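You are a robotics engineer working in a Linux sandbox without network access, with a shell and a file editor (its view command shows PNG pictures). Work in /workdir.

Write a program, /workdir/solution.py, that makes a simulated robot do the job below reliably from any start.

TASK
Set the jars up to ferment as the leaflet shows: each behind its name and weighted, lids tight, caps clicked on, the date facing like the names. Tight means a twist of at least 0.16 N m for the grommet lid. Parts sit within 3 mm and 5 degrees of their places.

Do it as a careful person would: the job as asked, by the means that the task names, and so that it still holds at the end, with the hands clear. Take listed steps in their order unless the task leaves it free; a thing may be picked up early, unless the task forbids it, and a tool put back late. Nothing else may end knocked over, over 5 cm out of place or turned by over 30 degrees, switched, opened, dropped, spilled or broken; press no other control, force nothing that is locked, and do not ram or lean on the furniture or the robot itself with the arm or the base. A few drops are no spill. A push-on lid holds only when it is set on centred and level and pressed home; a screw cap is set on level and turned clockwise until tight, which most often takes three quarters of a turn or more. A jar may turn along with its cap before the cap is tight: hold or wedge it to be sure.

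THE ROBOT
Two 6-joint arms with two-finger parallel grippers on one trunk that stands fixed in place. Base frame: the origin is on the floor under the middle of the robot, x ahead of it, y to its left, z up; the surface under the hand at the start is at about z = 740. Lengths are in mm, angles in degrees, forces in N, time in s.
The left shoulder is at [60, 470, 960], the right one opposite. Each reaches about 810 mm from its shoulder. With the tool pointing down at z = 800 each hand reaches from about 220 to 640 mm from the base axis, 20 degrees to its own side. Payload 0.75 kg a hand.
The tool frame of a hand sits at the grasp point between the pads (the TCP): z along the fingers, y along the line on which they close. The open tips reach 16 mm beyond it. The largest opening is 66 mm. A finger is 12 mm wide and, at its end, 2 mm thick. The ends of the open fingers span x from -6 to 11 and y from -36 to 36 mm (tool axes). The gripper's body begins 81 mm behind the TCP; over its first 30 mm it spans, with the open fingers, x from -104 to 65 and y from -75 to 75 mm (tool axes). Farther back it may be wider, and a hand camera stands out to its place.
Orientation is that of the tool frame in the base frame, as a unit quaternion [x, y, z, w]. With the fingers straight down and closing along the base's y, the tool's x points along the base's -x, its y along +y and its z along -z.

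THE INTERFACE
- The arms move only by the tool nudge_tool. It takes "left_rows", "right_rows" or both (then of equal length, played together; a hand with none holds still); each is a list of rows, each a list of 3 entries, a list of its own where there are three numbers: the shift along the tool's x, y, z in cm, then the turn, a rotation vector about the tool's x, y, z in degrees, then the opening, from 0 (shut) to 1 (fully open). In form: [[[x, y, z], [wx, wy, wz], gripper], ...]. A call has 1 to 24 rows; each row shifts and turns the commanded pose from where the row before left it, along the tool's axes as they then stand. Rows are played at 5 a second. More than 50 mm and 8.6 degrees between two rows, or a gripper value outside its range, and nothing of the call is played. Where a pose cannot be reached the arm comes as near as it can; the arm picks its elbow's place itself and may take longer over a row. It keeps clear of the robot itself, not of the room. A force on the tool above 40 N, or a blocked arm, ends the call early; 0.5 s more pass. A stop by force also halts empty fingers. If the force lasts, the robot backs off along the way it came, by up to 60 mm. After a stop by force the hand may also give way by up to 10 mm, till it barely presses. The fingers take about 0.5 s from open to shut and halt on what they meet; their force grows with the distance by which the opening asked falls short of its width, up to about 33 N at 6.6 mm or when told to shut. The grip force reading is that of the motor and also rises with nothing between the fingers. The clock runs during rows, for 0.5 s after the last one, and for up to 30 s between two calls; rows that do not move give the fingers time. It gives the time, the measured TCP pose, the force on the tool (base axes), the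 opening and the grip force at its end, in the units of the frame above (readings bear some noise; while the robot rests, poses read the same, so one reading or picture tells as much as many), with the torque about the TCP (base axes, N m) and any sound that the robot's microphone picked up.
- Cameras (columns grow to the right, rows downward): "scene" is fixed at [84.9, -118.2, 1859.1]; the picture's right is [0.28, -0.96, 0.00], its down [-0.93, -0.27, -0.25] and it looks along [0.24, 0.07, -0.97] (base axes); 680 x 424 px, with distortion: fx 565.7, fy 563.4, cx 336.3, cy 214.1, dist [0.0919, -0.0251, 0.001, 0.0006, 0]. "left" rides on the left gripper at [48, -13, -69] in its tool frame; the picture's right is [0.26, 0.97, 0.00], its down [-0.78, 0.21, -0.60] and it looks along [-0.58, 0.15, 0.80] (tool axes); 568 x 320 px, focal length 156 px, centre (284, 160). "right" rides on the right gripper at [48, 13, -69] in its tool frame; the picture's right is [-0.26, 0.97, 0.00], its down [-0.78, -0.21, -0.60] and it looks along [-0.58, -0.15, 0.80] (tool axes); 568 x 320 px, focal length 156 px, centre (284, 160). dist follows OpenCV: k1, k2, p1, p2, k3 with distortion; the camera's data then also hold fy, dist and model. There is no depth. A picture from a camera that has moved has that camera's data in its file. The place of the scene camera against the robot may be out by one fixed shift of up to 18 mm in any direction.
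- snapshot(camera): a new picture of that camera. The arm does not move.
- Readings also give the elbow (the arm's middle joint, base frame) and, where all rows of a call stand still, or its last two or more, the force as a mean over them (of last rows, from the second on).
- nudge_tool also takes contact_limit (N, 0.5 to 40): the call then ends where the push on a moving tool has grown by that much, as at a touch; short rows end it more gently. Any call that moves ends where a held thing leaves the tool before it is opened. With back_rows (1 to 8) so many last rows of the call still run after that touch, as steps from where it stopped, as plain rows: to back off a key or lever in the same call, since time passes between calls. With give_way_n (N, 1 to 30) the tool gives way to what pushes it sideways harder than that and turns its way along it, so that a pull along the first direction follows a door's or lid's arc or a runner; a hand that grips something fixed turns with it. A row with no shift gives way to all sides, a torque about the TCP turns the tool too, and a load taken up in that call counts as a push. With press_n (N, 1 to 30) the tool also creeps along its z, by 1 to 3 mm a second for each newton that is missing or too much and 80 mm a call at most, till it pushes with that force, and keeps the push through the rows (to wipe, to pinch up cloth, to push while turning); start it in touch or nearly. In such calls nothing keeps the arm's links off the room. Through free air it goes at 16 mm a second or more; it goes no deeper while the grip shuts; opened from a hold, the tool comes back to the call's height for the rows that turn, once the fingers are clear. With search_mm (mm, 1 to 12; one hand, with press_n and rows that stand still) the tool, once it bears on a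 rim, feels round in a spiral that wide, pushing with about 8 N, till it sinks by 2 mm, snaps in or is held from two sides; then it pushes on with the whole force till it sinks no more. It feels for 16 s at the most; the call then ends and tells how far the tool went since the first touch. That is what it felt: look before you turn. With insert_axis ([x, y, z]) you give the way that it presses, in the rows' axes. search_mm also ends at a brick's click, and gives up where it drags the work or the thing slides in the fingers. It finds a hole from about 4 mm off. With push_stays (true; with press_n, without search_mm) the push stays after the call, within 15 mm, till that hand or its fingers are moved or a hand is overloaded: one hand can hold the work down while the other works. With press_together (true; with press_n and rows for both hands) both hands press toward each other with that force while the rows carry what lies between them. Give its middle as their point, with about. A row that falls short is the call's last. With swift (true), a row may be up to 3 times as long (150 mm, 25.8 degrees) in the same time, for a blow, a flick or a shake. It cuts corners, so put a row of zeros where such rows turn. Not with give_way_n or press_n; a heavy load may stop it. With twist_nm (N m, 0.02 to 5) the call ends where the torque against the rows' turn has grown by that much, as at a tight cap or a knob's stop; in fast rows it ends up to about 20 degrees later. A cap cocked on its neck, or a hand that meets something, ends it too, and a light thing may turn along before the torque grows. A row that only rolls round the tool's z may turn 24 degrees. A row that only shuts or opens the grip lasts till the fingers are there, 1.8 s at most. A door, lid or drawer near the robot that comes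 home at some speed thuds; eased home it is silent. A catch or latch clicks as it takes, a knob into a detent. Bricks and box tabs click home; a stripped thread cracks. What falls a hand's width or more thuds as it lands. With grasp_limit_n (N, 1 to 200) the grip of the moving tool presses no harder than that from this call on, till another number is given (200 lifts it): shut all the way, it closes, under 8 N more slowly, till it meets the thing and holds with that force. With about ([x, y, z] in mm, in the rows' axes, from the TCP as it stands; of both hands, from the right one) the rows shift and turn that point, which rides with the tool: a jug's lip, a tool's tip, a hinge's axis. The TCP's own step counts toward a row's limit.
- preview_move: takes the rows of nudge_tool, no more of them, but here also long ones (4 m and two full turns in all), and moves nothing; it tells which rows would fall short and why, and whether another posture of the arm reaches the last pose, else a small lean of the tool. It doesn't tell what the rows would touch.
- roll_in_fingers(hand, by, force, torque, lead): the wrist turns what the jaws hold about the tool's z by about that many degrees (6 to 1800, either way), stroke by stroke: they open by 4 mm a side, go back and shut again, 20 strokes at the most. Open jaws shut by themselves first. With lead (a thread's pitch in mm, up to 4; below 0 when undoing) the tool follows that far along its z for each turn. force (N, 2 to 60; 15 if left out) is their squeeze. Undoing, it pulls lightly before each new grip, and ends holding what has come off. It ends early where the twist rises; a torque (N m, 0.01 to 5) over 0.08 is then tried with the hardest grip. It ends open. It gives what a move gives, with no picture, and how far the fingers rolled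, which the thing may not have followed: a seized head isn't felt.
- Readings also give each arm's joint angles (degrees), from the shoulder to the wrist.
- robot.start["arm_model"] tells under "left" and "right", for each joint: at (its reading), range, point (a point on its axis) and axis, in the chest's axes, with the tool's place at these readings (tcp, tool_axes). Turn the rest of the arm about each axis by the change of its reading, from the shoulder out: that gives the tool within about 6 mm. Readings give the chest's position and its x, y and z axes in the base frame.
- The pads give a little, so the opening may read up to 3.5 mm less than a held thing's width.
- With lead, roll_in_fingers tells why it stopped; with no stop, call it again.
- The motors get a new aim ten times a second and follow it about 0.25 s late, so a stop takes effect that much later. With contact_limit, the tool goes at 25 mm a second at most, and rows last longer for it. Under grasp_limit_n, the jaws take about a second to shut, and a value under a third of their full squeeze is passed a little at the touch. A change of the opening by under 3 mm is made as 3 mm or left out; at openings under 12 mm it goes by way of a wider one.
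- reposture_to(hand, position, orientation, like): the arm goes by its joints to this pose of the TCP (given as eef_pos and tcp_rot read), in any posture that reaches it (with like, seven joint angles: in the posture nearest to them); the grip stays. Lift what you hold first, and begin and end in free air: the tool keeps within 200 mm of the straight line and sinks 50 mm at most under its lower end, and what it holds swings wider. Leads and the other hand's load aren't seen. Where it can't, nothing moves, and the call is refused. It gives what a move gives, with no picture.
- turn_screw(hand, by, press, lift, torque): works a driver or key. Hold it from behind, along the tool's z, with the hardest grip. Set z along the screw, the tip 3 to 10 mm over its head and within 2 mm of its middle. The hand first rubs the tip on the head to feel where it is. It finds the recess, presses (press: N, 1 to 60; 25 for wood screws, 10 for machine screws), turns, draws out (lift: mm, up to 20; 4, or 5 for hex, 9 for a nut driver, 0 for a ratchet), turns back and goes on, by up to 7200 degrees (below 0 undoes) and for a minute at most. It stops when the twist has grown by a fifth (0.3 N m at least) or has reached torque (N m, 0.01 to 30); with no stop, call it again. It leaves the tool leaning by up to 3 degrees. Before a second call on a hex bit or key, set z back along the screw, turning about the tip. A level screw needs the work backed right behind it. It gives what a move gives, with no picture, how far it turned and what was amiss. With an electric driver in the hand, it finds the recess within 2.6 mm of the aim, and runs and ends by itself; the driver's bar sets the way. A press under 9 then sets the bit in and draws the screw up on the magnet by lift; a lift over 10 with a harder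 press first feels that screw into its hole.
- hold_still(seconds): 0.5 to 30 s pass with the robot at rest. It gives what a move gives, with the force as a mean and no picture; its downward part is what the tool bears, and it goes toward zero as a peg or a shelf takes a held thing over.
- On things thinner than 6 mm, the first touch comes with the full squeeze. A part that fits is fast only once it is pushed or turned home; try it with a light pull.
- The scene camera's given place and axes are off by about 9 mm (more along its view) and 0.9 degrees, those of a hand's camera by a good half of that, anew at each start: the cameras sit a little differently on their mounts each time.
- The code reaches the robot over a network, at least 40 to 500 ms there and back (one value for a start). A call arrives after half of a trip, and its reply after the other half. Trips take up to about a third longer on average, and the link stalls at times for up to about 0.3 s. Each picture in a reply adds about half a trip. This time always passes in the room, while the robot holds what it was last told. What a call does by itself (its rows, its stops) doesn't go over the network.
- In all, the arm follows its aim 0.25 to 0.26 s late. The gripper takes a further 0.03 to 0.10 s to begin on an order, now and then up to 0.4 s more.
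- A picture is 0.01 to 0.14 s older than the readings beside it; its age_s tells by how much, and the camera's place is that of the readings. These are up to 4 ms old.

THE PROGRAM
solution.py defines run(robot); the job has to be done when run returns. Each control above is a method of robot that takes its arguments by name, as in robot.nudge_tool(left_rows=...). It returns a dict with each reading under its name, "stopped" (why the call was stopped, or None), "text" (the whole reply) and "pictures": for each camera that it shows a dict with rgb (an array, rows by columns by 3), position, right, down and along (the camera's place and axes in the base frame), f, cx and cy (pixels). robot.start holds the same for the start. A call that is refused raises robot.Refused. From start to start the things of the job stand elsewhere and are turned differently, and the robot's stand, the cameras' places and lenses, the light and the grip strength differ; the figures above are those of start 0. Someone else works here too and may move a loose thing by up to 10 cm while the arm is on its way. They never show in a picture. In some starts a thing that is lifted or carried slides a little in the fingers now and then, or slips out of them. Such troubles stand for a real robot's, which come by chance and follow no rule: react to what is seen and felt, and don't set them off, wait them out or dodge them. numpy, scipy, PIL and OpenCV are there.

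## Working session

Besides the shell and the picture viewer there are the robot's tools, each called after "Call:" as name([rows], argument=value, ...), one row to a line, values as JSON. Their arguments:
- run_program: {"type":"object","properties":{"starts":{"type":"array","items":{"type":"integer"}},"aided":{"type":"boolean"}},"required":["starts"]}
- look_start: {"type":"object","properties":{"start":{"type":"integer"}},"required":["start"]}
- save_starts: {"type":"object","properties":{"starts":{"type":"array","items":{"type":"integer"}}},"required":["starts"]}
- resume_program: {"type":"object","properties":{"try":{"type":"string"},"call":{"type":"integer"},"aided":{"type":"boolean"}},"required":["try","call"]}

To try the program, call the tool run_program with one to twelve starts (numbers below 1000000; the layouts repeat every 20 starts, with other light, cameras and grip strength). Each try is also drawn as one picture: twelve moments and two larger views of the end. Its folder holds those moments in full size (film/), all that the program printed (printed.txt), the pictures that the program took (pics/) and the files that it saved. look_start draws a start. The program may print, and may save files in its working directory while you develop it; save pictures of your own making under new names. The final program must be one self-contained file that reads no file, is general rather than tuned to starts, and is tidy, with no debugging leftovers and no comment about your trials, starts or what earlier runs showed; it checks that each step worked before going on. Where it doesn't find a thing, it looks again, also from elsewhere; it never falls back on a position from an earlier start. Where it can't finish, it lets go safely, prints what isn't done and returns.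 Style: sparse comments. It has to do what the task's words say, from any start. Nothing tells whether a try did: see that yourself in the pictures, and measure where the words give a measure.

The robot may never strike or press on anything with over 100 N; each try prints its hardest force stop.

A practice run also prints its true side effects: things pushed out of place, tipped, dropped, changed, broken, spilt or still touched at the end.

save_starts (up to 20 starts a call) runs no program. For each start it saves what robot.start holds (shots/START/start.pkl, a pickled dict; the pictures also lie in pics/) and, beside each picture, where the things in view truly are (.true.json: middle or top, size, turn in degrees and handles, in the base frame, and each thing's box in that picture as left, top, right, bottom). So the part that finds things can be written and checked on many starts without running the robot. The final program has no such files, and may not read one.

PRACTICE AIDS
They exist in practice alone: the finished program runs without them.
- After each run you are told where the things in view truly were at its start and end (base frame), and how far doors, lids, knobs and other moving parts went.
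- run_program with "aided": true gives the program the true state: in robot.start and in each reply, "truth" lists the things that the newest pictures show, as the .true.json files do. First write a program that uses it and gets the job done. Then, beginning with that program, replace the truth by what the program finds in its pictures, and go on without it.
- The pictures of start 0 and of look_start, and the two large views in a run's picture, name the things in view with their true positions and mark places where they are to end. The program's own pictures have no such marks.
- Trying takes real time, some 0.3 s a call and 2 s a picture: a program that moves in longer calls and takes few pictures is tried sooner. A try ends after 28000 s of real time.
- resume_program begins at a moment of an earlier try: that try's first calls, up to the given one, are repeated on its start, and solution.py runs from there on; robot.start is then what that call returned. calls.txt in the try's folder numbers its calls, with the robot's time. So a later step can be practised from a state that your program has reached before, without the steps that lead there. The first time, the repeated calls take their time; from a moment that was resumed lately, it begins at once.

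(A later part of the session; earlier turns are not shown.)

Call:
run_program(starts=[0,1], aided=true)

```text
start 0: the program ran to its end; ended at 200 s after 130 calls; force stops 0; side effects: none; picture: runs/007_start0/film.png
truly, at the start (base frame, mm): chili jar middle [435.0, 335.0, 804.0], turned -90.0 degrees; glass weight middle [290.0, 420.0, 765.0], turned -90.0 degrees; airlock middle [455.0, -170.0, 791.0], turned -90.0 degrees; mustard green jar middle [435.0, 245.0, 804.0], turned -90.0 degrees; glass weight middle [290.0, 340.0, 765.0], turned -90.0 degrees; airlock middle [455.0, -240.0, 791.0], turned -90.0 degrees; carrot jar middle [435.0, 425.0, 804.0], turned -90.0 degrees; glass weight middle [290.0, 260.0, 765.0], turned -90.0 degrees; airlock middle [455.0, -310.0, 791.0], turned -90.0 degrees; date slate middle [350.0, -205.0, 789.0], turned -90.0 degrees; grommet lid middle [432.0, 149.0, 767.0], turned -7.0 degrees; dust cap middle [255.0, -170.0, 760.0], turned -90.0 degrees; grommet lid middle [431.0, 39.0, 767.0], turned 125.0 degrees; dust cap middle [255.0, -245.0, 760.0], turned -90.0 degrees; grommet lid middle [454.0, -97.0, 767.0], turned -113.0 degrees; dust cap middle [252.0, -350.0, 760.0], turned 67.0 degrees
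truly, at the end (base frame, mm): chili jar middle [435.0, 335.0, 804.0], turned -90.0 degrees; glass weight middle [290.0, 420.0, 765.0], turned -90.0 degrees; airlock middle [455.0, -170.0, 791.0], turned -90.0 degrees; mustard green jar middle [435.0, 245.0, 804.0], turned -90.0 degrees; glass weight middle [290.0, 340.0, 765.0], turned -90.0 degrees; airlock middle [455.0, -240.0, 791.0], turned -90.0 degrees; carrot jar middle [367.0, 365.0, 804.0], turned -100.0 degrees; glass weight middle [290.0, 260.0, 765.0], turned -90.0 degrees; airlock middle [455.0, -310.0, 791.0], turned -90.0 degrees; date slate middle [350.0, -205.0, 789.0], turned -90.0 degrees; grommet lid middle [432.0, 149.0, 767.0], turned -7.0 degrees; dust cap middle [255.0, -170.0, 760.0], turned -90.0 degrees; grommet lid middle [431.0, 39.0, 767.0], turned 125.0 degrees; dust cap middle [255.0, -245.0, 760.0], turned -90.0 degrees; grommet lid middle [454.0, -97.0, 767.0], turned -113.0 degrees; dust cap middle [252.0, -350.0, 760.0], turned 67.0 degrees
left [204, 173, 185, 170, 146, 149, 146] [300.  50.   0.] 0.31 [-0.7  -0.08  0.2   3.26  0.77  4.11  5.56  3.39  2.45 -0.67  0.32  0.12  9.2   2.07 -3.65 -0.11  0.22 -0.04 -0.01 -0.04]
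carrot [ 0.63  0.05 -0.15] 9.8 [ 0.05  0.3   0.77 -0.65  0.27  0.3 ]
carrot [-0.39 -0.18  1.31] 1.7 [ 0.03  0.41  0.88 -0.68 -0.07  0.05]
no reach carrot
chili [-0.37 -0.04  0.91] 6.5 [-0.04  0.72  0.73 -0.37 -0.18 -0.08]
chili [-0.33  0.32 -0.68] 3.2 [ 0.06  0.65  0.65 -0.36  0.05  0.06]
green [ 0.31 -0.27  0.21] 9.8 [ 0.02  0.62  0.87  0.02 -0.16 -0.22]
green [ 0.37 -0.04  0.48] 9.8 [-0.01  0.49  0.88  0.06 -0.06 -0.2 ]
no reach green
weight [-1.36 -0.47  0.16] 9.8 [ 0.01  0.47  0.36 -0.24  0.25 -0.13]
weight [ 0.04 -0.39 -0.78] 9.9 [-0.13  0.49  0.62 -0.08  0.05 -0.43]
no reach weight
lid [0.43 0.2  1.21] 4.9 [ 0.04  0.4   1.29  0.26 -0.37 -0.37]
lid [-0.56  0.15  0.16] 6.5 [-0.05  0.54  1.21  0.21 -0.18 -0.45]
no reach lid
right [154, 158, 177, 166, 116, 145, 122] [300.  50.  -0.] 0.23 [ 0.56  0.37 -0.05 -0.4   2.19 -0.66 10.8  -1.69  2.28  0.88  0.17  0.22 -2.88 -1.53  1.11 -0.16 -0.3   0.14 -0.02 -0.02]
slate [-0.29 -0.17  0.94] 9.8 [-0.09  1.    0.33 -0.52  0.33 -0.14]
slate [-0.07  0.13  0.3 ] 6.5 [ 0.05  0.94  0.47 -0.54  0.25  0.27]
airlock [ 0.14  0.42 -0.62] 4.9 [-0.03  0.65  0.54 -1.12  0.31  0.3 ]
airlock [-0.33 -0.07  1.23] 3.3 [ 0.02  0.72  0.25 -1.35  0.53  0.46]
no reach airlock
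cap [-0.13  0.02 -0.82] 3.2 [ 0.03  0.8   0.39 -0.62  0.29  0.43]
cap [-0.03  1.21  0.65] 9.7 [-0.07  0.66  0.39 -0.59  0.53  0.36]

start 1: the program ran to its end; ended at 193 s after 129 calls; force stops 0; side effects: none; picture: runs/007_start1/film.png
truly, at the start (base frame, mm): chili jar middle [485.0, 185.0, 804.0], turned -90.0 degrees; glass weight middle [340.0, 270.0, 765.0], turned -90.0 degrees; airlock middle [505.0, -320.0, 791.0], turned -90.0 degrees; mustard green jar middle [485.0, 95.0, 804.0], turned -90.0 degrees; glass weight middle [340.0, 190.0, 765.0], turned -90.0 degrees; airlock middle [505.0, -390.0, 791.0], turned -90.0 degrees; carrot jar middle [485.0, 275.0, 804.0], turned -90.0 degrees; glass weight middle [340.0, 110.0, 765.0], turned -90.0 degrees; airlock middle [505.0, -460.0, 791.0], turned -90.0 degrees; date slate middle [400.0, -355.0, 789.0], turned -90.0 degrees; grommet lid middle [495.0, 0.0, 767.0], turned -90.0 degrees; dust cap middle [305.0, -320.0, 760.0], turned -90.0 degrees; grommet lid middle [514.0, -83.0, 767.0], turned -2.0 degrees; dust cap middle [305.0, -395.0, 760.0], turned -90.0 degrees; grommet lid middle [497.0, -223.0, 767.0], turned -27.0 degrees; dust cap middle [305.0, -470.0, 760.0], turned -90.0 degrees
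truly, at the end (base frame, mm): chili jar middle [485.0, 185.0, 804.0], turned -90.0 degrees; glass weight middle [340.0, 270.0, 765.0], turned -90.0 degrees; airlock middle [505.0, -320.0, 791.0], turned -90.0 degrees; mustard green jar middle [541.0, 48.0, 804.0], turned -37.0 degrees; glass weight middle [340.0, 190.0, 765.0], turned -90.0 degrees; airlock middle [505.0, -390.0, 791.0], turned -90.0 degrees; carrot jar middle [485.0, 275.0, 804.0], turned -90.0 degrees; glass weight middle [340.0, 110.0, 765.0], turned -90.0 degrees; airlock middle [505.0, -460.0, 791.0], turned -90.0 degrees; date slate middle [400.0, -355.0, 789.0], turned -90.0 degrees; grommet lid middle [495.0, 0.0, 767.0], turned -90.0 degrees; dust cap middle [305.0, -320.0, 760.0], turned -90.0 degrees; grommet lid middle [514.0, -83.0, 767.0], turned -2.0 degrees; dust cap middle [305.0, -395.0, 760.0], turned -90.0 degrees; grommet lid middle [497.0, -223.0, 767.0], turned -27.0 degrees; dust cap middle [305.0, -470.0, 760.0], turned -90.0 degrees
left [200, 170, 183, 163, 62, 102, 134] [ 350. -100.   -0.] 0.43 [  1.46   1.11  -0.49  -4.98  -3.03  -1.61 -10.82  -3.06   5.14  -0.02  -0.04   0.09   4.93  -5.09   1.79   0.1    0.51  -0.3   -0.     0.18]
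carrot [ 0.3  -0.44  1.12] 6.4 [ 0.18  0.87  0.57 -0.83  0.22  0.3 ]
carrot [-0.32  0.27 -0.63] 3.2 [ 0.11  0.88  0.46 -0.85  0.29  0.11]
no reach carrot
chili [-0.37 -0.11  0.49] 6.4 [ 0.06  0.96  0.67 -0.52  0.16  0.05]
chili [ 0.5  -0.23  0.31] 6.6 [ 0.07  0.97  0.48 -0.53  0.41  0.07]
green [ 0.49 -0.2  -2.06] 9.7 [ 0.14 -0.2   1.89 -0.32 -0.53 -0.14]
green [ 0.25 -0.5  -0.51] 9.9 [ 0.12  0.73  0.75 -0.49  0.04 -0.07]
green [-0.49  0.14 -0.67] 3.2 [-0.04  0.94  0.25 -2.39  0.82  2.34]
weight [-0.09 -0.31  0.59] 8.2 [ 0.07  0.86  0.69 -0.47  0.41  0.11]
weight [0.73 0.42 0.74] 9.7 [ 0.02  0.96  0.59 -0.35  0.26 -0.08]
no reach weight
no reach lid
no reach lid
lid [ 0.87 -0.31 -0.21] 9.7 [-0.01  0.81  0.97 -0.31  0.35  0.19]
right [212, 169, 180, 129, 166, 140, 137] [ 350. -100.   -0.] 0.34 [ 3.96 -0.01 -0.34 -2.03  0.9   3.66 18.96 -6.34  0.27  0.07 -0.16 -0.15  0.63  3.15  7.03 -0.28 -0.13 -0.71 -0.09 -0.  ]
slate [0.42 0.16 0.02] 4.8 [ 0.04  0.76  0.39 -0.6   0.26  0.16]
slate [-0.01  0.44 -0.11] 1.6 [-0.    0.75  0.39 -0.64  0.31  0.18]
airlock [0.29 1.19 0.37] 9.6 [ 0.01  0.72  0.4  -0.97  0.22  0.18]
airlock [0.05 0.03 0.07] 6.4 [-0.04  0.65  0.37 -1.06  0.14  0.34]
no reach airlock
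cap [0.35 0.34 0.38] 1.6 [-0.27  0.66  0.46 -0.7   0.03 -0.02]
cap [1.2  0.64 0.57] 9.6 [-0.2   0.55  0.5  -0.87  0.15  0.36]
```

```bash
cd /workdir && ls -la . src dev runs && cat src/a_head.py src/b_arm.py
```

```text
.:
total 68
drwxr-xr-x  9 agent agent  4096 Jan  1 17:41 .
drwxr-xr-x 22 root  root   4096 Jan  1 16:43 ..
drwxr-xr-x  2 agent agent  4096 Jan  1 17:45 dev
drwxr-xr-x  2 agent agent  4096 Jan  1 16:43 pics
drwxr-xr-x 16 agent agent  4096 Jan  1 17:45 runs
drwxr-xr-x 22 agent agent  4096 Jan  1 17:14 shots
-rw-r--r--  1 agent agent 25785 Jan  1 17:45 solution.py
drwxr-xr-x  2 agent agent  4096 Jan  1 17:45 src
drwxr-xr-x  3 agent agent  4096 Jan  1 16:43 start0
drwxr-xr-x  2 agent agent  4096 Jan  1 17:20 view

dev:
total 199416
drwxr-xr-x 2 agent agent      4096 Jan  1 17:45 .
drwxr-xr-x 9 agent agent      4096 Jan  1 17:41 ..
-rw-r--r-- 1 agent agent       585 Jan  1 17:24 a1.py
-rw-r--r-- 1 agent agent      1676 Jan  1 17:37 a10.py
-rw-r--r-- 1 agent agent       687 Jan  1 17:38 a11.py
-rw-r--r-- 1 agent agent      3887 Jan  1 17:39 a12.py
-rw-r--r-- 1 agent agent      1307 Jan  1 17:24 a2.py
-rw-r--r-- 1 agent agent      4247 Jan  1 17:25 a3.py
-rw-r--r-- 1 agent agent      1272 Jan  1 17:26 a4.py
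-rw-r--r-- 1 agent agent      2268 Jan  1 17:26 a5.py
-rw-r--r-- 1 agent agent      1371 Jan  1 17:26 a6.py
-rw-r--r-- 1 agent agent       719 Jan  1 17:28 a7.py
-rw-r--r-- 1 agent agent      1531 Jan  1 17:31 a8.py
-rw-r--r-- 1 agent agent       805 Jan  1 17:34 a9.py
-rw-r--r-- 1 agent agent 116519654 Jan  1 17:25 cal.pkl
-rw-r--r-- 1 agent agent  87576966 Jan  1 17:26 cal2.pkl
-rw-r--r-- 1 agent agent       223 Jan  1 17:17 crop.py
-rw-r--r-- 1 agent agent      1968 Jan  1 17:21 e1.py
-rw-r--r-- 1 agent agent       874 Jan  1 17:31 e2.py
-rw-r--r-- 1 agent agent      1176 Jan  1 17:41 e3.py
-rw-r--r-- 1 agent agent      1675 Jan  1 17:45 e4.py
-rw-r--r-- 1 agent agent      1220 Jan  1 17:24 lib.py
-rw-r--r-- 1 agent agent      1237 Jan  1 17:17 mont.py
-rw-r--r-- 1 agent agent       769 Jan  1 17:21 rec.py
-rw-r--r-- 1 agent agent       587 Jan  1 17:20 tile.py

runs:
total 64
drwxr-xr-x 16 agent agent 4096 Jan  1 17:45 .
drwxr-xr-x  9 agent agent 4096 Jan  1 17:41 ..
drwxr-xr-x  3 agent agent 4096 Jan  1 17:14 002_start1
drwxr-xr-x  4 agent agent 4096 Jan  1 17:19 003_start0
drwxr-xr-x  4 agent agent 4096 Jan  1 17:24 004_start0
drwxr-xr-x  4 agent agent 4096 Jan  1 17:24 004_start4
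drwxr-xr-x  4 agent agent 4096 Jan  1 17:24 004_start6
drwxr-xr-x  4 agent agent 4096 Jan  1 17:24 004_start7
drwxr-xr-x  4 agent agent 4096 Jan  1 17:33 005_start0
drwxr-xr-x  4 agent agent 4096 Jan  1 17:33 005_start4
drwxr-xr-x  4 agent agent 4096 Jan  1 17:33 005_start6
drwxr-xr-x  4 agent agent 4096 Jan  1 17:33 005_start7
drwxr-xr-x  4 agent agent 4096 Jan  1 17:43 006_start0
drwxr-xr-x  4 agent agent 4096 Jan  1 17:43 006_start4
drwxr-xr-x  4 agent agent 4096 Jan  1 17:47 007_start0
drwxr-xr-x  4 agent agent 4096 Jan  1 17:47 007_start1

src:
total 40
drwxr-xr-x 2 agent agent  4096 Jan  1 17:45 .
drwxr-xr-x 9 agent agent  4096 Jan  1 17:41 ..
-rw-r--r-- 1 agent agent  1863 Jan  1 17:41 a_head.py
-rw-r--r-- 1 agent agent  8303 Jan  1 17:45 b_arm.py
-rw-r--r-- 1 agent agent 10734 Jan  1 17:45 c_view.py
-rw-r--r-- 1 agent agent  2441 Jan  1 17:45 e_job.py
"""Sets up the fermenting set in the leaflet's order: slate, jars, weights, lids, airlocks, caps."""
from dataclasses import dataclass, field

import cv2
import numpy as np
from scipy.ndimage import map_coordinates
from scipy.optimize import least_squares, minimize
from scipy.spatial.transform import Rotation

X, Y, Z = np.eye(3)


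class Trouble(Exception):
    """A step did not work."""


def turn(degrees):
    return cv2.Rodrigues(np.radians(np.asarray(degrees, float)))[0]


def turn_of(matrix):
    return Rotation.from_matrix(matrix).as_rotvec(degrees=True)


def norm(v):
    return float(np.linalg.norm(v))


def unit(v):
    return v / (np.linalg.norm(v, axis=-1, keepdims=True) + 1e-12)


def wrap(degrees):
    return (degrees + 180) % 360 - 180


def heading(v):
    return float(np.degrees(np.arctan2(v[1], v[0])))


def at_height(p, z):
    return np.array([p[0], p[1], z], float)


@dataclass
class Pose:
    p: np.ndarray
    R: np.ndarray = field(default_factory=lambda: np.eye(3))

    def __matmul__(self, other):
        if isinstance(other, Pose):
            return Pose(self.p + self.R @ other.p, self.R @ other.R)
        return self.p + np.asarray(other, float) @ self.R.T

    def inv(self):
        return Pose(-self.R.T @ self.p, self.R.T)

    def shifted(self, by):
        return Pose(self.p + by, self.R)

    def towards(self, other, part):
        return Pose(self.p + part * (other.p - self.p), turn(part * turn_of(other.R @ self.R.T)) @ self.R)

    @property
    def yaw(self):
        return heading(np.cross(self.R[:, 1], Z))

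    @property
    def tilt(self):
        return float(np.degrees(np.arccos(np.clip(abs(self.R[2, 2]), 0, 1))))


def pointing(yaw, lean=0.0):
    """Tool axes: fingers down, the camera looking towards `yaw`, the fingers leaning that way."""
    return turn(yaw * Z) @ turn((180 - lean) * Y)


UPPER_ARM, FOREARM, HAND = np.array([60.0, 0, 300]), 300.0, 199.7
LOWEST = np.array([-172, -100, 22, -172, 8, -172])
HIGHEST = np.array([172, 67, 174, 172, 122, 172])
SAG = np.array([0, -0.135, -0.19, -0.8, -0.8, 0])  # degrees per N m
FRICTION = np.array([0.25, 0.5, 0.5, 0.12, 0.2, 0.4])  # degrees
MOUNTS = {"left": Pose(np.array([47.8, -12.5, -69.3]), turn([-31.15, -24.0, 72.4])),
          "right": Pose(np.array([47.9, 12.5, -70.0]), turn([-25.7, -33.37, 100.8]))}
OFFSET, BASE, MOUNT_TURN, MOUNT_SHIFT, LENS, FLEX = (slice(*s) for s in
                                                     ((0, 6), (6, 9), (9, 12), (12, 15), (15, 18), (18, 20)))
SPREAD = np.repeat([3, 4, 0.6, 6, 0.5, 0.04], [6, 3, 3, 3, 3, 2])
WIDEST = 66.0


class Arm:
    """One arm. Poses are true ones; `errors` holds how they differ from the motors' readings."""

    def __init__(self, robot, name):
        self.robot, self.name = robot, name
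        self.side = 1 if name == "left" else -1
        self.shoulder = np.add(robot.start["chest position"], robot.start["arm_model"][name]["point"][1])
        self.errors = np.zeros(len(SPREAD))
        self.grip = WIDEST
        self.trim, self.drag = np.zeros(6), np.zeros(6)
        self.sightings = []
        self.read(robot.start)
        self.aim, self.command = self.q.copy(), self.q.copy()

    def chain(self, q):
        s = self.side
        upper = turn(-s * q[0] * Z) @ turn(q[1] * Y)
        fore = upper @ turn((q[2] - 90) * Y)
        rolled = fore @ turn(-s * q[3] * X)
        hand = rolled @ turn(q[4] * Y) @ turn(-s * q[5] * X) @ turn(90 * Y)
        elbow = self.shoulder + upper @ UPPER_ARM
        wrist = elbow + FOREARM * fore[:, 0]
        axes = np.array([-s * Z, upper[:, 1], upper[:, 1], -s * fore[:, 0], rolled[:, 1], -s * hand[:, 2]])
        points = np.array([self.shoulder, self.shoulder, elbow, wrist, wrist, wrist])
        return Pose(wrist + HAND * hand[:, 2], hand), axes, points

    def solve(self, pose):
        w = pose.p - HAND * pose.R[:, 2] - self.shoulder
        a, b, d = norm(UPPER_ARM), FOREARM, norm(w)
        crank = np.degrees(np.arctan2(UPPER_ARM[0], UPPER_ARM[2]))
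        at_shoulder, at_elbow = np.degrees(np.arccos(np.clip(
            [(a * a + d * d - b * b) / (2 * a * d), (a * a + b * b - d * d) / (2 * a * b)], -1, 1)))
        lift = np.degrees(np.arctan2(np.hypot(w[0], w[1]), w[2])) - at_shoulder - crank
        bend = 180 - at_elbow + crank
        m = (turn(heading(w) * Z) @ turn((lift + bend - 90) * Y)).T @ pose.R @ turn(-90 * Y)
        wrist = np.degrees([np.arctan2(m[1, 0], -m[2, 0]), np.arccos(np.clip(m[0, 0], -1, 1)),
                            np.arctan2(m[0, 1], m[0, 2])])
        return np.array([-self.side * heading(w), lift, bend, -self.side * wrist[0], wrist[1], -self.side * wrist[2]])

    def gravity(self, q):
        tool, axes, points = self.chain(q)
        shoulder, elbow, wrist = points[1:4]
        torque = np.zeros(6)
        for joints, mass, centre in ((2, 0.8, (shoulder + elbow) / 2), (3, 0.75, (elbow + wrist) / 2),
                                     (5, 0.9, wrist + 0.45 * (tool.p - wrist))):
            arm = centre - points[:joints]
            torque[:joints] += 9.81e-3 * mass * (arm[:, 0] * axes[:joints, 1] - arm[:, 1] * axes[:joints, 0])
        return torque

    def offsets(self, q, errors):
        off = errors[OFFSET].copy()
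        off[1:3] += errors[FLEX] * (self.gravity(q)[1:3] - [8, 3.7])
        return off

    def tool_at(self, q, errors=None):
        errors = self.errors if errors is None else errors
        return self.chain(q + self.offsets(q, errors))[0].shifted(errors[BASE])

    def joints_for(self, pose):
        q = self.solve(pose.shifted(-self.errors[BASE]))
        return q - self.offsets(q, self.errors)

    def mount(self, errors=None):
        errors = self.errors if errors is None else errors
        nominal = MOUNTS[self.name]
        return Pose(nominal.p + errors[MOUNT_SHIFT], turn(errors[MOUNT_TURN]) @ nominal.R)

    def reaches(self, pose, spare=0.0):
        q = self.joints_for(pose)
        return bool(np.all(q > LOWEST + spare) and np.all(q < HIGHEST - spare))

    @property
    def tool(self):
        return self.tool_at(self.q)

    def read(self, reply):
        def get(key):
            return reply[f"{self.name}_{key}"]
        self.q = self.solve(Pose(np.array(get("eef_pos")), Rotation.from_quat(get("tcp_rot")).as_matrix()))
        self.opening = get("opening")
        self.force = np.array(reply.get(f"{self.name}_mean force", get("contact_force")))
        self.torque = np.array(get("wrist_torque"))
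        self.reply = reply
        return reply

    def play(self, commands, **options):
        """Plays joint commands as rows of nudge_tool."""
        for first in range(0, len(commands), 24):
            rows, pose = [], self.chain(self.command)[0]
            for self.command in commands[first:first + 24]:
                goal = self.chain(self.command)[0]
                step, pose = pose.inv() @ goal, goal
                rows.append([(step.p / 10).tolist(), turn_of(step.R).tolist(), self.grip / WIDEST])
            reply = self.read(self.robot.nudge_tool(**{self.name + "_rows": rows}, **options))
            if reply["stopped"]:
                break
        return reply

    def follow(self, path, rest=0, **options):
        """Follows joint values, one a row, allowing for the joints' sag and friction."""
        commands = []
        for q in path:
            self.drag = np.clip(self.drag + 5 * (q - self.aim), -FRICTION, FRICTION)
            self.aim = q
            commands.append(q + SAG * self.gravity(q) + self.drag + self.trim)
            last = commands[-2] if len(commands) > 1 else self.command
            step = self.chain(last)[0].inv() @ self.chain(commands[-1])[0]
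            parts = int(max(norm(step.p) / 46, norm(turn_of(step.R)) / 8.2)) + 1
            commands[-1:] = np.linspace(last, commands[-1], parts + 1)[1:]
        reply = self.play(commands + commands[-1:] * rest, **options)
        if reply["stopped"]:
            self.resume()
        return reply

    def resume(self):
        """Takes up the command again after the robot has changed it by itself."""
        self.aim, self.drag = self.q.copy(), np.zeros(6)
        self.command = self.q + SAG * self.gravity(self.q) + self.trim

    def line(self, start, goal, speed):
        rows = int(max(norm(goal.p - start.p) * 5 / speed, norm(turn_of(goal.R @ start.R.T)) / 6.5)) + 1
        return [self.joints_for(start.towards(goal, k / rows)) for k in range(1, rows + 1)]

    @property
    def goal(self):
        return self.tool_at(self.aim)

    def move(self, *goals, speed=190, rest=0, **options):
        path, start = [], self.goal
        for goal in goals:
            path += self.line(start, goal, speed)
            start = goal
        return self.follow(path, rest, **options)

    def fingers(self, opening, rest=2, **options):
        self.grip = float(np.clip(opening, 0, WIDEST))
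        return self.play([self.command] * (1 + rest), **options)

    def settle(self, goal, within=0.6, point=np.zeros(3), tries=6):
        """Comes down on `goal` again and again, till `point` of the tool is over its place."""
        q = self.joints_for(goal)
        way = np.sign(self.joints_for(goal.shifted(-Z)) - q + [0.01, 0, 0.02, 0.01, 0, 0.01])
        for k in range(tries):
            self.follow([q - way * FRICTION * part for part in (1.2, 1.2, 0.8, 0.4, 0)])
            miss = self.tool @ point - goal @ point
            self.trim += np.clip((0.9 if k == 0 else 0.6) * (q - self.q), -1.5, 1.5)
            if norm(miss[:2]) < within and abs(miss[2]) < 2 and norm(turn_of(self.tool.R @ goal.R.T)) < 1:
                break
        return miss

    def look(self):
        picture = self.robot.snapshot(camera=self.name)["pictures"][self.name]
        axes = Rotation.from_matrix(np.array([picture[k] for k in ("right", "down", "along")]).T).as_matrix()
        camera = Pose(np.array(picture["position"], float), axes)
        self.sightings.append((self.chain(self.q)[0].inv() @ camera).p)
        given = Pose(np.median(self.sightings, axis=0), MOUNTS[self.name].R)
        return View(self, picture, self.solve(camera @ given.inv()), self.opening)
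```

```bash
cd /workdir && cat src/c_view.py src/e_job.py dev/rec.py dev/lib.py dev/e4.py dev/tile.py dev/crop.py
```

```text
MAT_Z, CADDY_Z = 754.0, 790.0
POCKETS = np.array([[0, 100.0, 0], [0, 0, 0], [0, -100, 0]])
SLOT = np.array([45.0, -50, 0])
FINGER = np.array([[5.3, 0, 16.8], [-1.5, 0, 16.8], [-23.9, 6.2, -46], [17.6, 22.8, -30], [8.5, 2.2, 16]])
KNUCKLE = np.array([[17, 2, -14], [29, 5, -36], [33, 7, -52], [33, 38, -52], [28, 36, -36], [-24, 6, -62],
                    [-24, 40, -62]])


@dataclass
class Outline:
    """Points on edges, the edges' directions there, and which side is the outer one."""
    points: np.ndarray
    along: np.ndarray
    out: np.ndarray

    def __add__(self, other):
        return Outline(*(np.vstack([getattr(self, k), getattr(other, k)]) for k in ("points", "along", "out")))

    def __getitem__(self, keep):
        return Outline(self.points[keep], self.along[keep], self.out[keep])

    def moved(self, pose):
        return Outline(pose @ self.points, self.along @ pose.R.T, self.out @ pose.R.T)

    def flipped(self):
        return Outline(self.points, self.along, -self.out)


NOTHING = Outline(*np.zeros((3, 0, 3)))


def segment(a, b, out, count, margin=0.08):
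    a, b = np.array(a, float), np.array(b, float)
    points = a + np.linspace(margin, 1 - margin, count)[:, None] * (b - a)
    return Outline(points, np.tile(unit(b - a), (count, 1)), np.tile(unit(np.array(out, float)), (count, 1)))


def circle(radius, centre, count=36):
    angles = np.arange(count) * 2 * np.pi / count
    out = np.stack([np.cos(angles), np.sin(angles), 0 * angles], axis=1)
    return Outline(radius * out + centre, np.cross(Z, out), out)


def rectangle(centre, half_x, half_y, count_x, count_y, margin=0.08):
    return sum((segment(centre + s * a - b, centre + s * a + b, s * a, count, margin) for s in (1, -1)
                for a, b, count in ((half_x * X, half_y * Y, count_y), (half_y * Y, half_x * X, count_x))), NOTHING)


def finger_outline(opening):
    outline = NOTHING
    for side in (1, -1):
        near, far, root, back, tip = (FINGER + opening / 2 * Y) * [1, side, 1]
        middle = (near + far + root + back) / 4
        outline += segment(near, far, Z - side * Y, 4, 0.2)
        outline += segment(far, root, (far + root) / 2 - middle, 16, 0.05)
        outline += segment(tip, tip + 0.85 * (back - tip), (tip + back) / 2 - middle, 10, 0.1)
    return outline


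CADDY_BORDER = rectangle(8 * X, 52, 150, 12, 30)
CADDY_TOP = sum((circle(29, pocket).flipped() for pocket in POCKETS), CADDY_BORDER)
SLOT_RIM = rectangle(SLOT, 3.4, 25.6, 2, 8, 0.15).flipped()


def sample(image, uv):
    return map_coordinates(image, [uv[..., 1], uv[..., 0]], order=1, mode="nearest")


def blur(image, sigma):
    return cv2.GaussianBlur(np.asarray(image, np.float32), (0, 0), sigma)


class View:
    """A picture of a hand's camera."""

    def __init__(self, arm, picture, q, opening):
        self.arm, self.q, self.opening = arm, q, opening
        self.rgb = np.asarray(picture["rgb"], np.float32)
        self.lens = np.array([picture["f"], picture["cx"] - 0.5, picture["cy"] - 0.5])
        self.log = np.log(blur(self.rgb, 0.6) + 12)
        self.update()

    def update(self):
        self.tool = self.arm.tool_at(self.q)
        self.camera = self.tool @ self.arm.mount()
        self.hidden = np.zeros(self.rgb.shape[:2], np.uint8)
        for side in (1, -1):
            for part in (FINGER, np.vstack([FINGER[2:4], KNUCKLE])):
                self.cover(self.hidden, self.tool @ ((part + self.opening / 2 * Y) * [1, side, 1]))
        self.hidden = cv2.dilate(self.hidden, np.ones((5, 5)))
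        self.hidden[[0, 1, -2, -1]] = self.hidden[:, [0, 1, -2, -1]] = 1

    def project(self, points, camera=None, errors=None):
        camera = camera or self.camera
        lens = self.lens + (self.arm.errors if errors is None else errors)[LENS]
        local = (points - camera.p) @ camera.R
        return lens[0] * local[..., :2] / np.maximum(local[..., 2:], 3) + lens[1:]

    def cover(self, mask, points):
        hull = cv2.convexHull(np.clip(self.project(points), -3000, 3000).round().astype(np.int32))
        cv2.fillConvexPoly(mask, hull, 1)
        return mask

    def trace(self, outline, camera=None):
        """Where an outline lies in the picture, and its outward normals there."""
        uv = self.project(outline.points, camera)
        along = unit(self.project(outline.points + 0.1 * outline.along, camera) - uv)
        normal = along[..., ::-1] * [1, -1]
        out = self.project(outline.points + 0.1 * outline.out, camera) - uv
        return uv, normal * np.sign(np.sum(normal * out, axis=-1, keepdims=True))

    def edges(self, image, outline, reach, least, camera=None, hidden=None):
        """The strongest drop of `image` across each point of the outline, within `reach` pixels."""
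        uv, normal = self.trace(outline, camera)
        steps = np.arange(-reach - 1.5, reach + 1.51, 0.25)
        probes = uv[:, None] + steps[None, :, None] * normal[:, None]
        profile = sample(image, probes)
        drop = profile[:, :-8] - profile[:, 8:]
        best = drop.argmax(axis=1)
        inner = np.clip(best, 2, drop.shape[1] - 3)
        before, peak, after = (drop[np.arange(len(uv)), inner + k] for k in (-2, 0, 2))
        offset = steps[inner + 4] + 0.25 * (before - after) / np.minimum(before - 2 * peak + after, -1e-9)
        covered = sample((self.hidden if hidden is None else hidden).astype(np.float32), probes).max(axis=1) > 0
        return uv + offset[:, None] * normal, normal, (best == inner) & (peak > least) & ~covered, ~covered

    def warmth(self):
        """+1 on wood, -1 on the blue mat, 0 where the fingers are."""
        warm = self.log[..., 0] - self.log[..., 2]
        return np.clip((warm - 0.1) / 0.25, -1, 1) * (1 - self.hidden)


def caddy_pose(values):
    return Pose(at_height(values, CADDY_Z), turn(values[2] * Z))


def spot_caddy(view):
    """Rough x, y and yaw of the caddy: a long wooden top with the mat all round it."""
    cell, corner = 4, np.array([50, -550])
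    x, y = np.meshgrid(*(c + cell * np.arange(n) for c, n in zip(corner, (170, 275))), indexing="ij")
    plan = sample(view.warmth(), view.project(np.stack([x, y, 0 * x + CADDY_Z], axis=-1))).astype(np.float32)
    found = []
    for yaw in range(-30, 31, 4):
        u, v = np.meshgrid(*[cell * np.arange(-48, 49)] * 2, indexing="ij")
        local = np.stack([u, v, 0 * u], axis=-1) @ turn(yaw * Z) - 8 * X
        depth = np.maximum(abs(local[..., 0]) - 52, abs(local[..., 1]) - 150)
        inside, around = depth < -4, (depth > 4) & (depth < 32)
        score = cv2.filter2D(plan, -1, (inside / inside.sum() - around / around.sum()).astype(np.float32),
                             borderType=cv2.BORDER_CONSTANT)
        k = np.unravel_index(score.argmax(), score.shape)
        found.append((score[k], x[k], y[k], yaw))
    score, *values = max(found)
    return np.array(values, float) if score > 0.9 else None


def nudged(camera, by):
    return Pose(camera.p + 3 * by[3:], turn(by[:3]) @ camera.R)


def match_caddy(view, caddy):
    """The caddy's edges in a view whose camera is known only roughly."""
    top = CADDY_TOP.moved(caddy)
    wood = view.warmth() > 0.5
    if wood.sum() < 500:
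        return None
    red = view.log[..., 0]
    under = view.cover(np.zeros_like(view.hidden), caddy @ CADDY_BORDER.points) > 0
    level = np.percentile(red[wood & under] if (wood & under).sum() > 200 else red[wood], 70)
    bright = ((wood & (red > level - 0.2)) - 0.5) * (1 - view.hidden)
    by = np.zeros(6)
    for sigma, depth in ((6, 12), (3, 6), (1.5, 3)):
        smooth = blur(bright, sigma) * (1 - view.hidden)

        def misfit(v):
            inner, outer = (sample(smooth, view.project(top.points + s * depth * top.out, nudged(view.camera, v)))
                            for s in (-1, 1))
            return np.sum(outer - inner) + 0.05 * v @ v
        by = minimize(misfit, by, method="Powell", options=dict(xtol=0.05, ftol=1e-3)).x
    top = (CADDY_TOP + SLOT_RIM).moved(caddy)
    for reach in (5, 3, 2):
        uv, normal, good, free = view.edges(view.rgb[..., 0] ** 1.5, top, reach, 250, nudged(view.camera, by))

        def misses(v):
            return np.sum((view.project(top.points, nudged(view.camera, v)) - uv) * normal, axis=1)[good]
        by = least_squares(lambda v: np.r_[misses(v), 0.01 * v], by, loss="soft_l1", f_scale=0.3).x
    if good.sum() < 60 or good.sum() < 0.7 * free.sum() or np.median(abs(misses(by))) > 0.4:
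        return None
    return (CADDY_TOP + SLOT_RIM).points[good], uv[good], normal[good]


def match_fingers(arm, views):
    """Finds the camera's place on its mount roughly, from the dark fingers."""
    outline = finger_outline(views[0].opening)
    light = np.max([view.log.max(axis=2) for view in views], axis=0)
    light = np.clip(light, *np.percentile(light, [15, 45]))
    nominal, shift = MOUNTS[arm.name], np.zeros(3)
    for sigma in (9, 5, 2.5, 1.2):
        smooth = blur(light, sigma)

        def misfit(v):
            uv, normal = views[0].trace(outline, nominal.shifted(v))
            return np.mean(sample(smooth, uv - sigma * normal) - sample(smooth, uv + sigma * normal)) + 1e-5 * v @ v
        shift = minimize(misfit, shift, method="Powell", options=dict(xtol=0.05, ftol=1e-4)).x
    arm.errors[MOUNT_SHIFT] = shift


def calibrate(arm, views, matches, caddy, caddy_spread):
    """Fits the arm's errors, and the caddy's x, y and yaw, to the edges of the caddy and the fingers."""
    count = len(SPREAD)
    values, fingers = np.r_[arm.errors, caddy], []
    for view in views:
        outline = finger_outline(view.opening)
        uv, normal, good, _ = view.edges(-blur(view.rgb.max(axis=2), 0.6), outline, 3, 20, arm.mount(), 0 * view.hidden)
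        fingers.append((outline.points[good], uv[good], normal[good]))

    def misses(v):
        errors, mount = v[:count], arm.mount(v[:count])
        parts = []
        for view, match, (points, uv, normal) in zip(views, matches, fingers):
            parts.append(np.sum((view.project(points, mount, errors) - uv) * normal, axis=1) / 0.5)
            if match:
                points, uv, normal = match
                seen = view.project(caddy_pose(v[count:]) @ points, arm.tool_at(view.q, errors) @ mount, errors)
                parts.append(np.sum((seen - uv) * normal, axis=1) / 0.4)
        return np.concatenate(parts)

    def with_priors(v):
        return np.r_[misses(v), v[:count] / SPREAD, (v[count:] - caddy) / caddy_spread]
    values = least_squares(with_priors, values).x
    values = least_squares(with_priors, values, loss="soft_l1").x
    arm.errors = values[:count]
    for view in views:
        view.update()
    return values[count:], float(np.median(abs(misses(values))))


class Job:
    def __init__(self, robot):
        self.robot = robot
        self.arms = [Arm(robot, "left"), Arm(robot, "right")]
        self.left, self.right = self.arms
        self.caddy = None
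        self.views = []

    def park(self, arm):
        place = Pose(arm.shoulder + [250, 20 * arm.side, 50], pointing(0))
        if norm(arm.goal.p - place.p) > 30:
            arm.move(Pose(at_height(arm.goal.p, max(arm.goal.p[2], 990)), arm.goal.R), place, speed=230)

    def calibration_poses(self, arm, caddy):
        for turned, lean, distance, along in ((0, 10, 190, 20), (-45, 20, 125, 60), (55, 0, 135, 80),
                                              (10, -15, 130, 70), (85, 20, 150, 30), (0, 30, 140, -30)):
            for nearer in range(0, 200, 20):
                target = caddy @ [8, arm.side * (along + nearer), 0]
                axes = pointing(heading(target - arm.shoulder) + arm.side * turned, lean)
                pose = Pose(target - axes @ [25, 0, distance], axes)
                if arm.reaches(pose, 6):
                    yield pose
                    break

    def calibrate(self, arm):
        known = self.caddy is not None
        views, matches = [], []
        for x, y in ((330, 110), (400, 150), (270, 80), (330, 250)):
            arm.move(Pose(np.array([x, arm.side * y, 1030.0]), pointing(0)), rest=1)
            view = arm.look()
            match_fingers(arm, [view])
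            view.update()
            rough = spot_caddy(view)
            match = rough is not None and match_caddy(view, caddy_pose(rough))
            if match:
                break
        else:
            raise Trouble("the caddy was not found")
        views, matches = [view], [match]
        values = self.caddy_values if known else rough
        spread = np.full(3, 0.01) if known else np.array([40, 40, 8])
        values, _ = calibrate(arm, views, matches, values, spread)
        for pose in self.calibration_poses(arm, caddy_pose(values)):
            arm.move(pose, rest=1)
            views.append(arm.look())
            matches.append(match_caddy(views[-1], caddy_pose(values)))
            match_fingers(arm, views)
            values, miss = calibrate(arm, views, matches, values, spread)
        print(arm.name, [m and len(m[0]) for m in matches], values.round(1), round(miss, 2), arm.errors.round(2))
        self.caddy_values, self.caddy = values, caddy_pose(values)
        self.views += views

import pickle as _pk, os as _os
class Recorder:
    def __init__(self, robot):
        self._r = robot; self.start = robot.start; self.Refused = robot.Refused
        self._f = open('log.pkl', 'wb'); self.n = 0; self.last = robot.start
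        self._put(('start', {}, robot.start))
    def _put(self, x):
        _pk.dump(x, self._f); self._f.flush()
    def note(self, tag, **kw):
        self._put(('note', tag, kw))
    def __getattr__(self, name):
        fn = getattr(self._r, name)
        def call(**kw):
            try:
                r = fn(**kw)
            except self.Refused as e:
                self._put(('refused', (name, kw), str(e))); raise
            self.n += 1; self.last = r
            self._put((name, kw, r)); return r
        return call
import pickle, numpy as np, cv2, json
from scipy.spatial.transform import Rotation as Rot
np.set_printoptions(precision=2,suppress=True,linewidth=200)
def load(run):
    out=[]
    with open(f'/workdir/runs/{run}/log.pkl','rb') as f:
        while True:
            try: out.append(pickle.load(f))
            except (EOFError,pickle.UnpicklingError): break
    return out
def shots(run):
    L=load(run); last=L[0][2]; out=[]; cmd={}
    for n,kw,r in L:
        if n=='note':
            if kw=='cmd': cmd[r['h']]=r
            continue
        if n=='refused' or n=='preview_move': continue
        if n=='snapshot':
            c=kw['camera']; out.append(dict(cam=c,pic=r['pictures'][c],st=last,rep=r,cmd=cmd.get(c)))
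        else: last=r
    return L[0][2],out
def fk_nom(h,q):
    sg=1 if h=='left' else -1
    a=np.radians(q)
    Rz=lambda t:Rot.from_rotvec([0,0,t]).as_matrix(); Ry=lambda t:Rot.from_rotvec([0,t,0]).as_matrix(); Rx=lambda t:Rot.from_rotvec([t,0,0]).as_matrix()
    R=Rz(-sg*a[0])@Ry(a[1]); p=np.array([60,sg*470,960.])+R@[60,0,300]; e=p
    R=R@Ry(a[3]-np.pi/2); p=p+R@[300,0,0]
    R=R@Rx(-sg*a[4])@Ry(a[5])@Rx(-sg*a[6]); p=p+R@[199.7,0,0]
    return p,R@np.array([[0,0,1],[0,1,0],[-1,0,0]]),e

def run(robot):
    np.set_printoptions(precision=2,suppress=True,linewidth=200)
    robot=Recorder(robot); job=Job(robot)
    T=robot.start['truth']; sl=[t for t in T if t['name']=='date slate'][0]['centre']; D=np.array([sl[0]-350,sl[1]+205,0])
    job.caddy_values=np.array([300+D[0],50+D[1],0.]); job.caddy=caddy_pose(job.caddy_values)
    def P(name,k=0): return np.array(sorted([t['centre'] for t in T if name in t['name']],key=lambda c:-c[1])[k])
    def tour(arm,items):
        for name,k,zs in items:
            c=P(name,k); yaw=heading(c-arm.shoulder) if name!='slate' else 0
            for back,z,lean in zs:
                R=pointing(yaw,lean); g=Pose(at_height(c,z)-back*turn(yaw*Z)[:,0],R)
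                if not arm.reaches(g): print('no reach',name); continue
                if (back,z,lean)==zs[0]: arm.move(Pose(at_height(arm.goal.p,930),arm.goal.R),Pose(at_height(g.p,930),R),g)
                else: arm.move(g)
                t0=arm.reply['clock']; m=arm.settle(g); print(name,m,round(arm.reply['clock']-t0,1),arm.trim); v=arm.look()
                robot.note('view',name=name,c=c,arm=arm.name,errors=arm.errors.copy(),q=v.q,opening=v.opening)
    job.park(job.right); job.calibrate(job.left)
    tour(job.left,[('carrot',0,[(-10,900,0),(0,875,0),(70,860,40)]),('chili',0,[(-10,900,0),(0,875,0)]),('green',0,[(-10,900,0),(0,875,0),(70,860,40)]),('weight',1,[(0,830,0),(0,790,0),(10,790,35)]),('lid',0,[(0,830,0),(0,795,0),(30,810,35)])])
    job.park(job.left); job.calibrate(job.right)
    tour(job.right,[('slate',0,[(0,880,0),(0,845,0)]),('airlock',2,[(0,880,0),(0,845,0),(10,830,40)]),('cap',1,[(0,830,0),(0,805,0)])])
    job.park(job.right)
import sys, cv2, numpy as np, os
out,n,s=sys.argv[1],int(sys.argv[2]),float(sys.argv[3])
ims=[]
for f in sys.argv[4:]:
    im=cv2.imread(f); im=cv2.resize(im,None,fx=s,fy=s,interpolation=cv2.INTER_CUBIC if s>1 else cv2.INTER_AREA)
    cv2.putText(im,os.path.basename(f)[:-4],(5,18),0,0.55,(0,255,255),2); ims.append(im)
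H=max(i.shape[0] for i in ims); W=max(i.shape[1] for i in ims)
ims=[np.pad(i,((0,H-i.shape[0]),(0,W-i.shape[1]),(0,0))) for i in ims]
while len(ims)%n: ims.append(np.zeros_like(ims[0]))
cv2.imwrite(out,np.vstack([np.hstack(ims[k:k+n]) for k in range(0,len(ims),n)]))
import sys, cv2
f,x0,y0,x1,y1,s=sys.argv[1],*map(int,sys.argv[2:7])
im=cv2.imread(f)[y0:y1,x0:x1]
cv2.imwrite(sys.argv[7] if len(sys.argv)>7 else 'view/crop.png',cv2.resize(im,None,fx=s,fy=s,interpolation=cv2.INTER_CUBIC))
```

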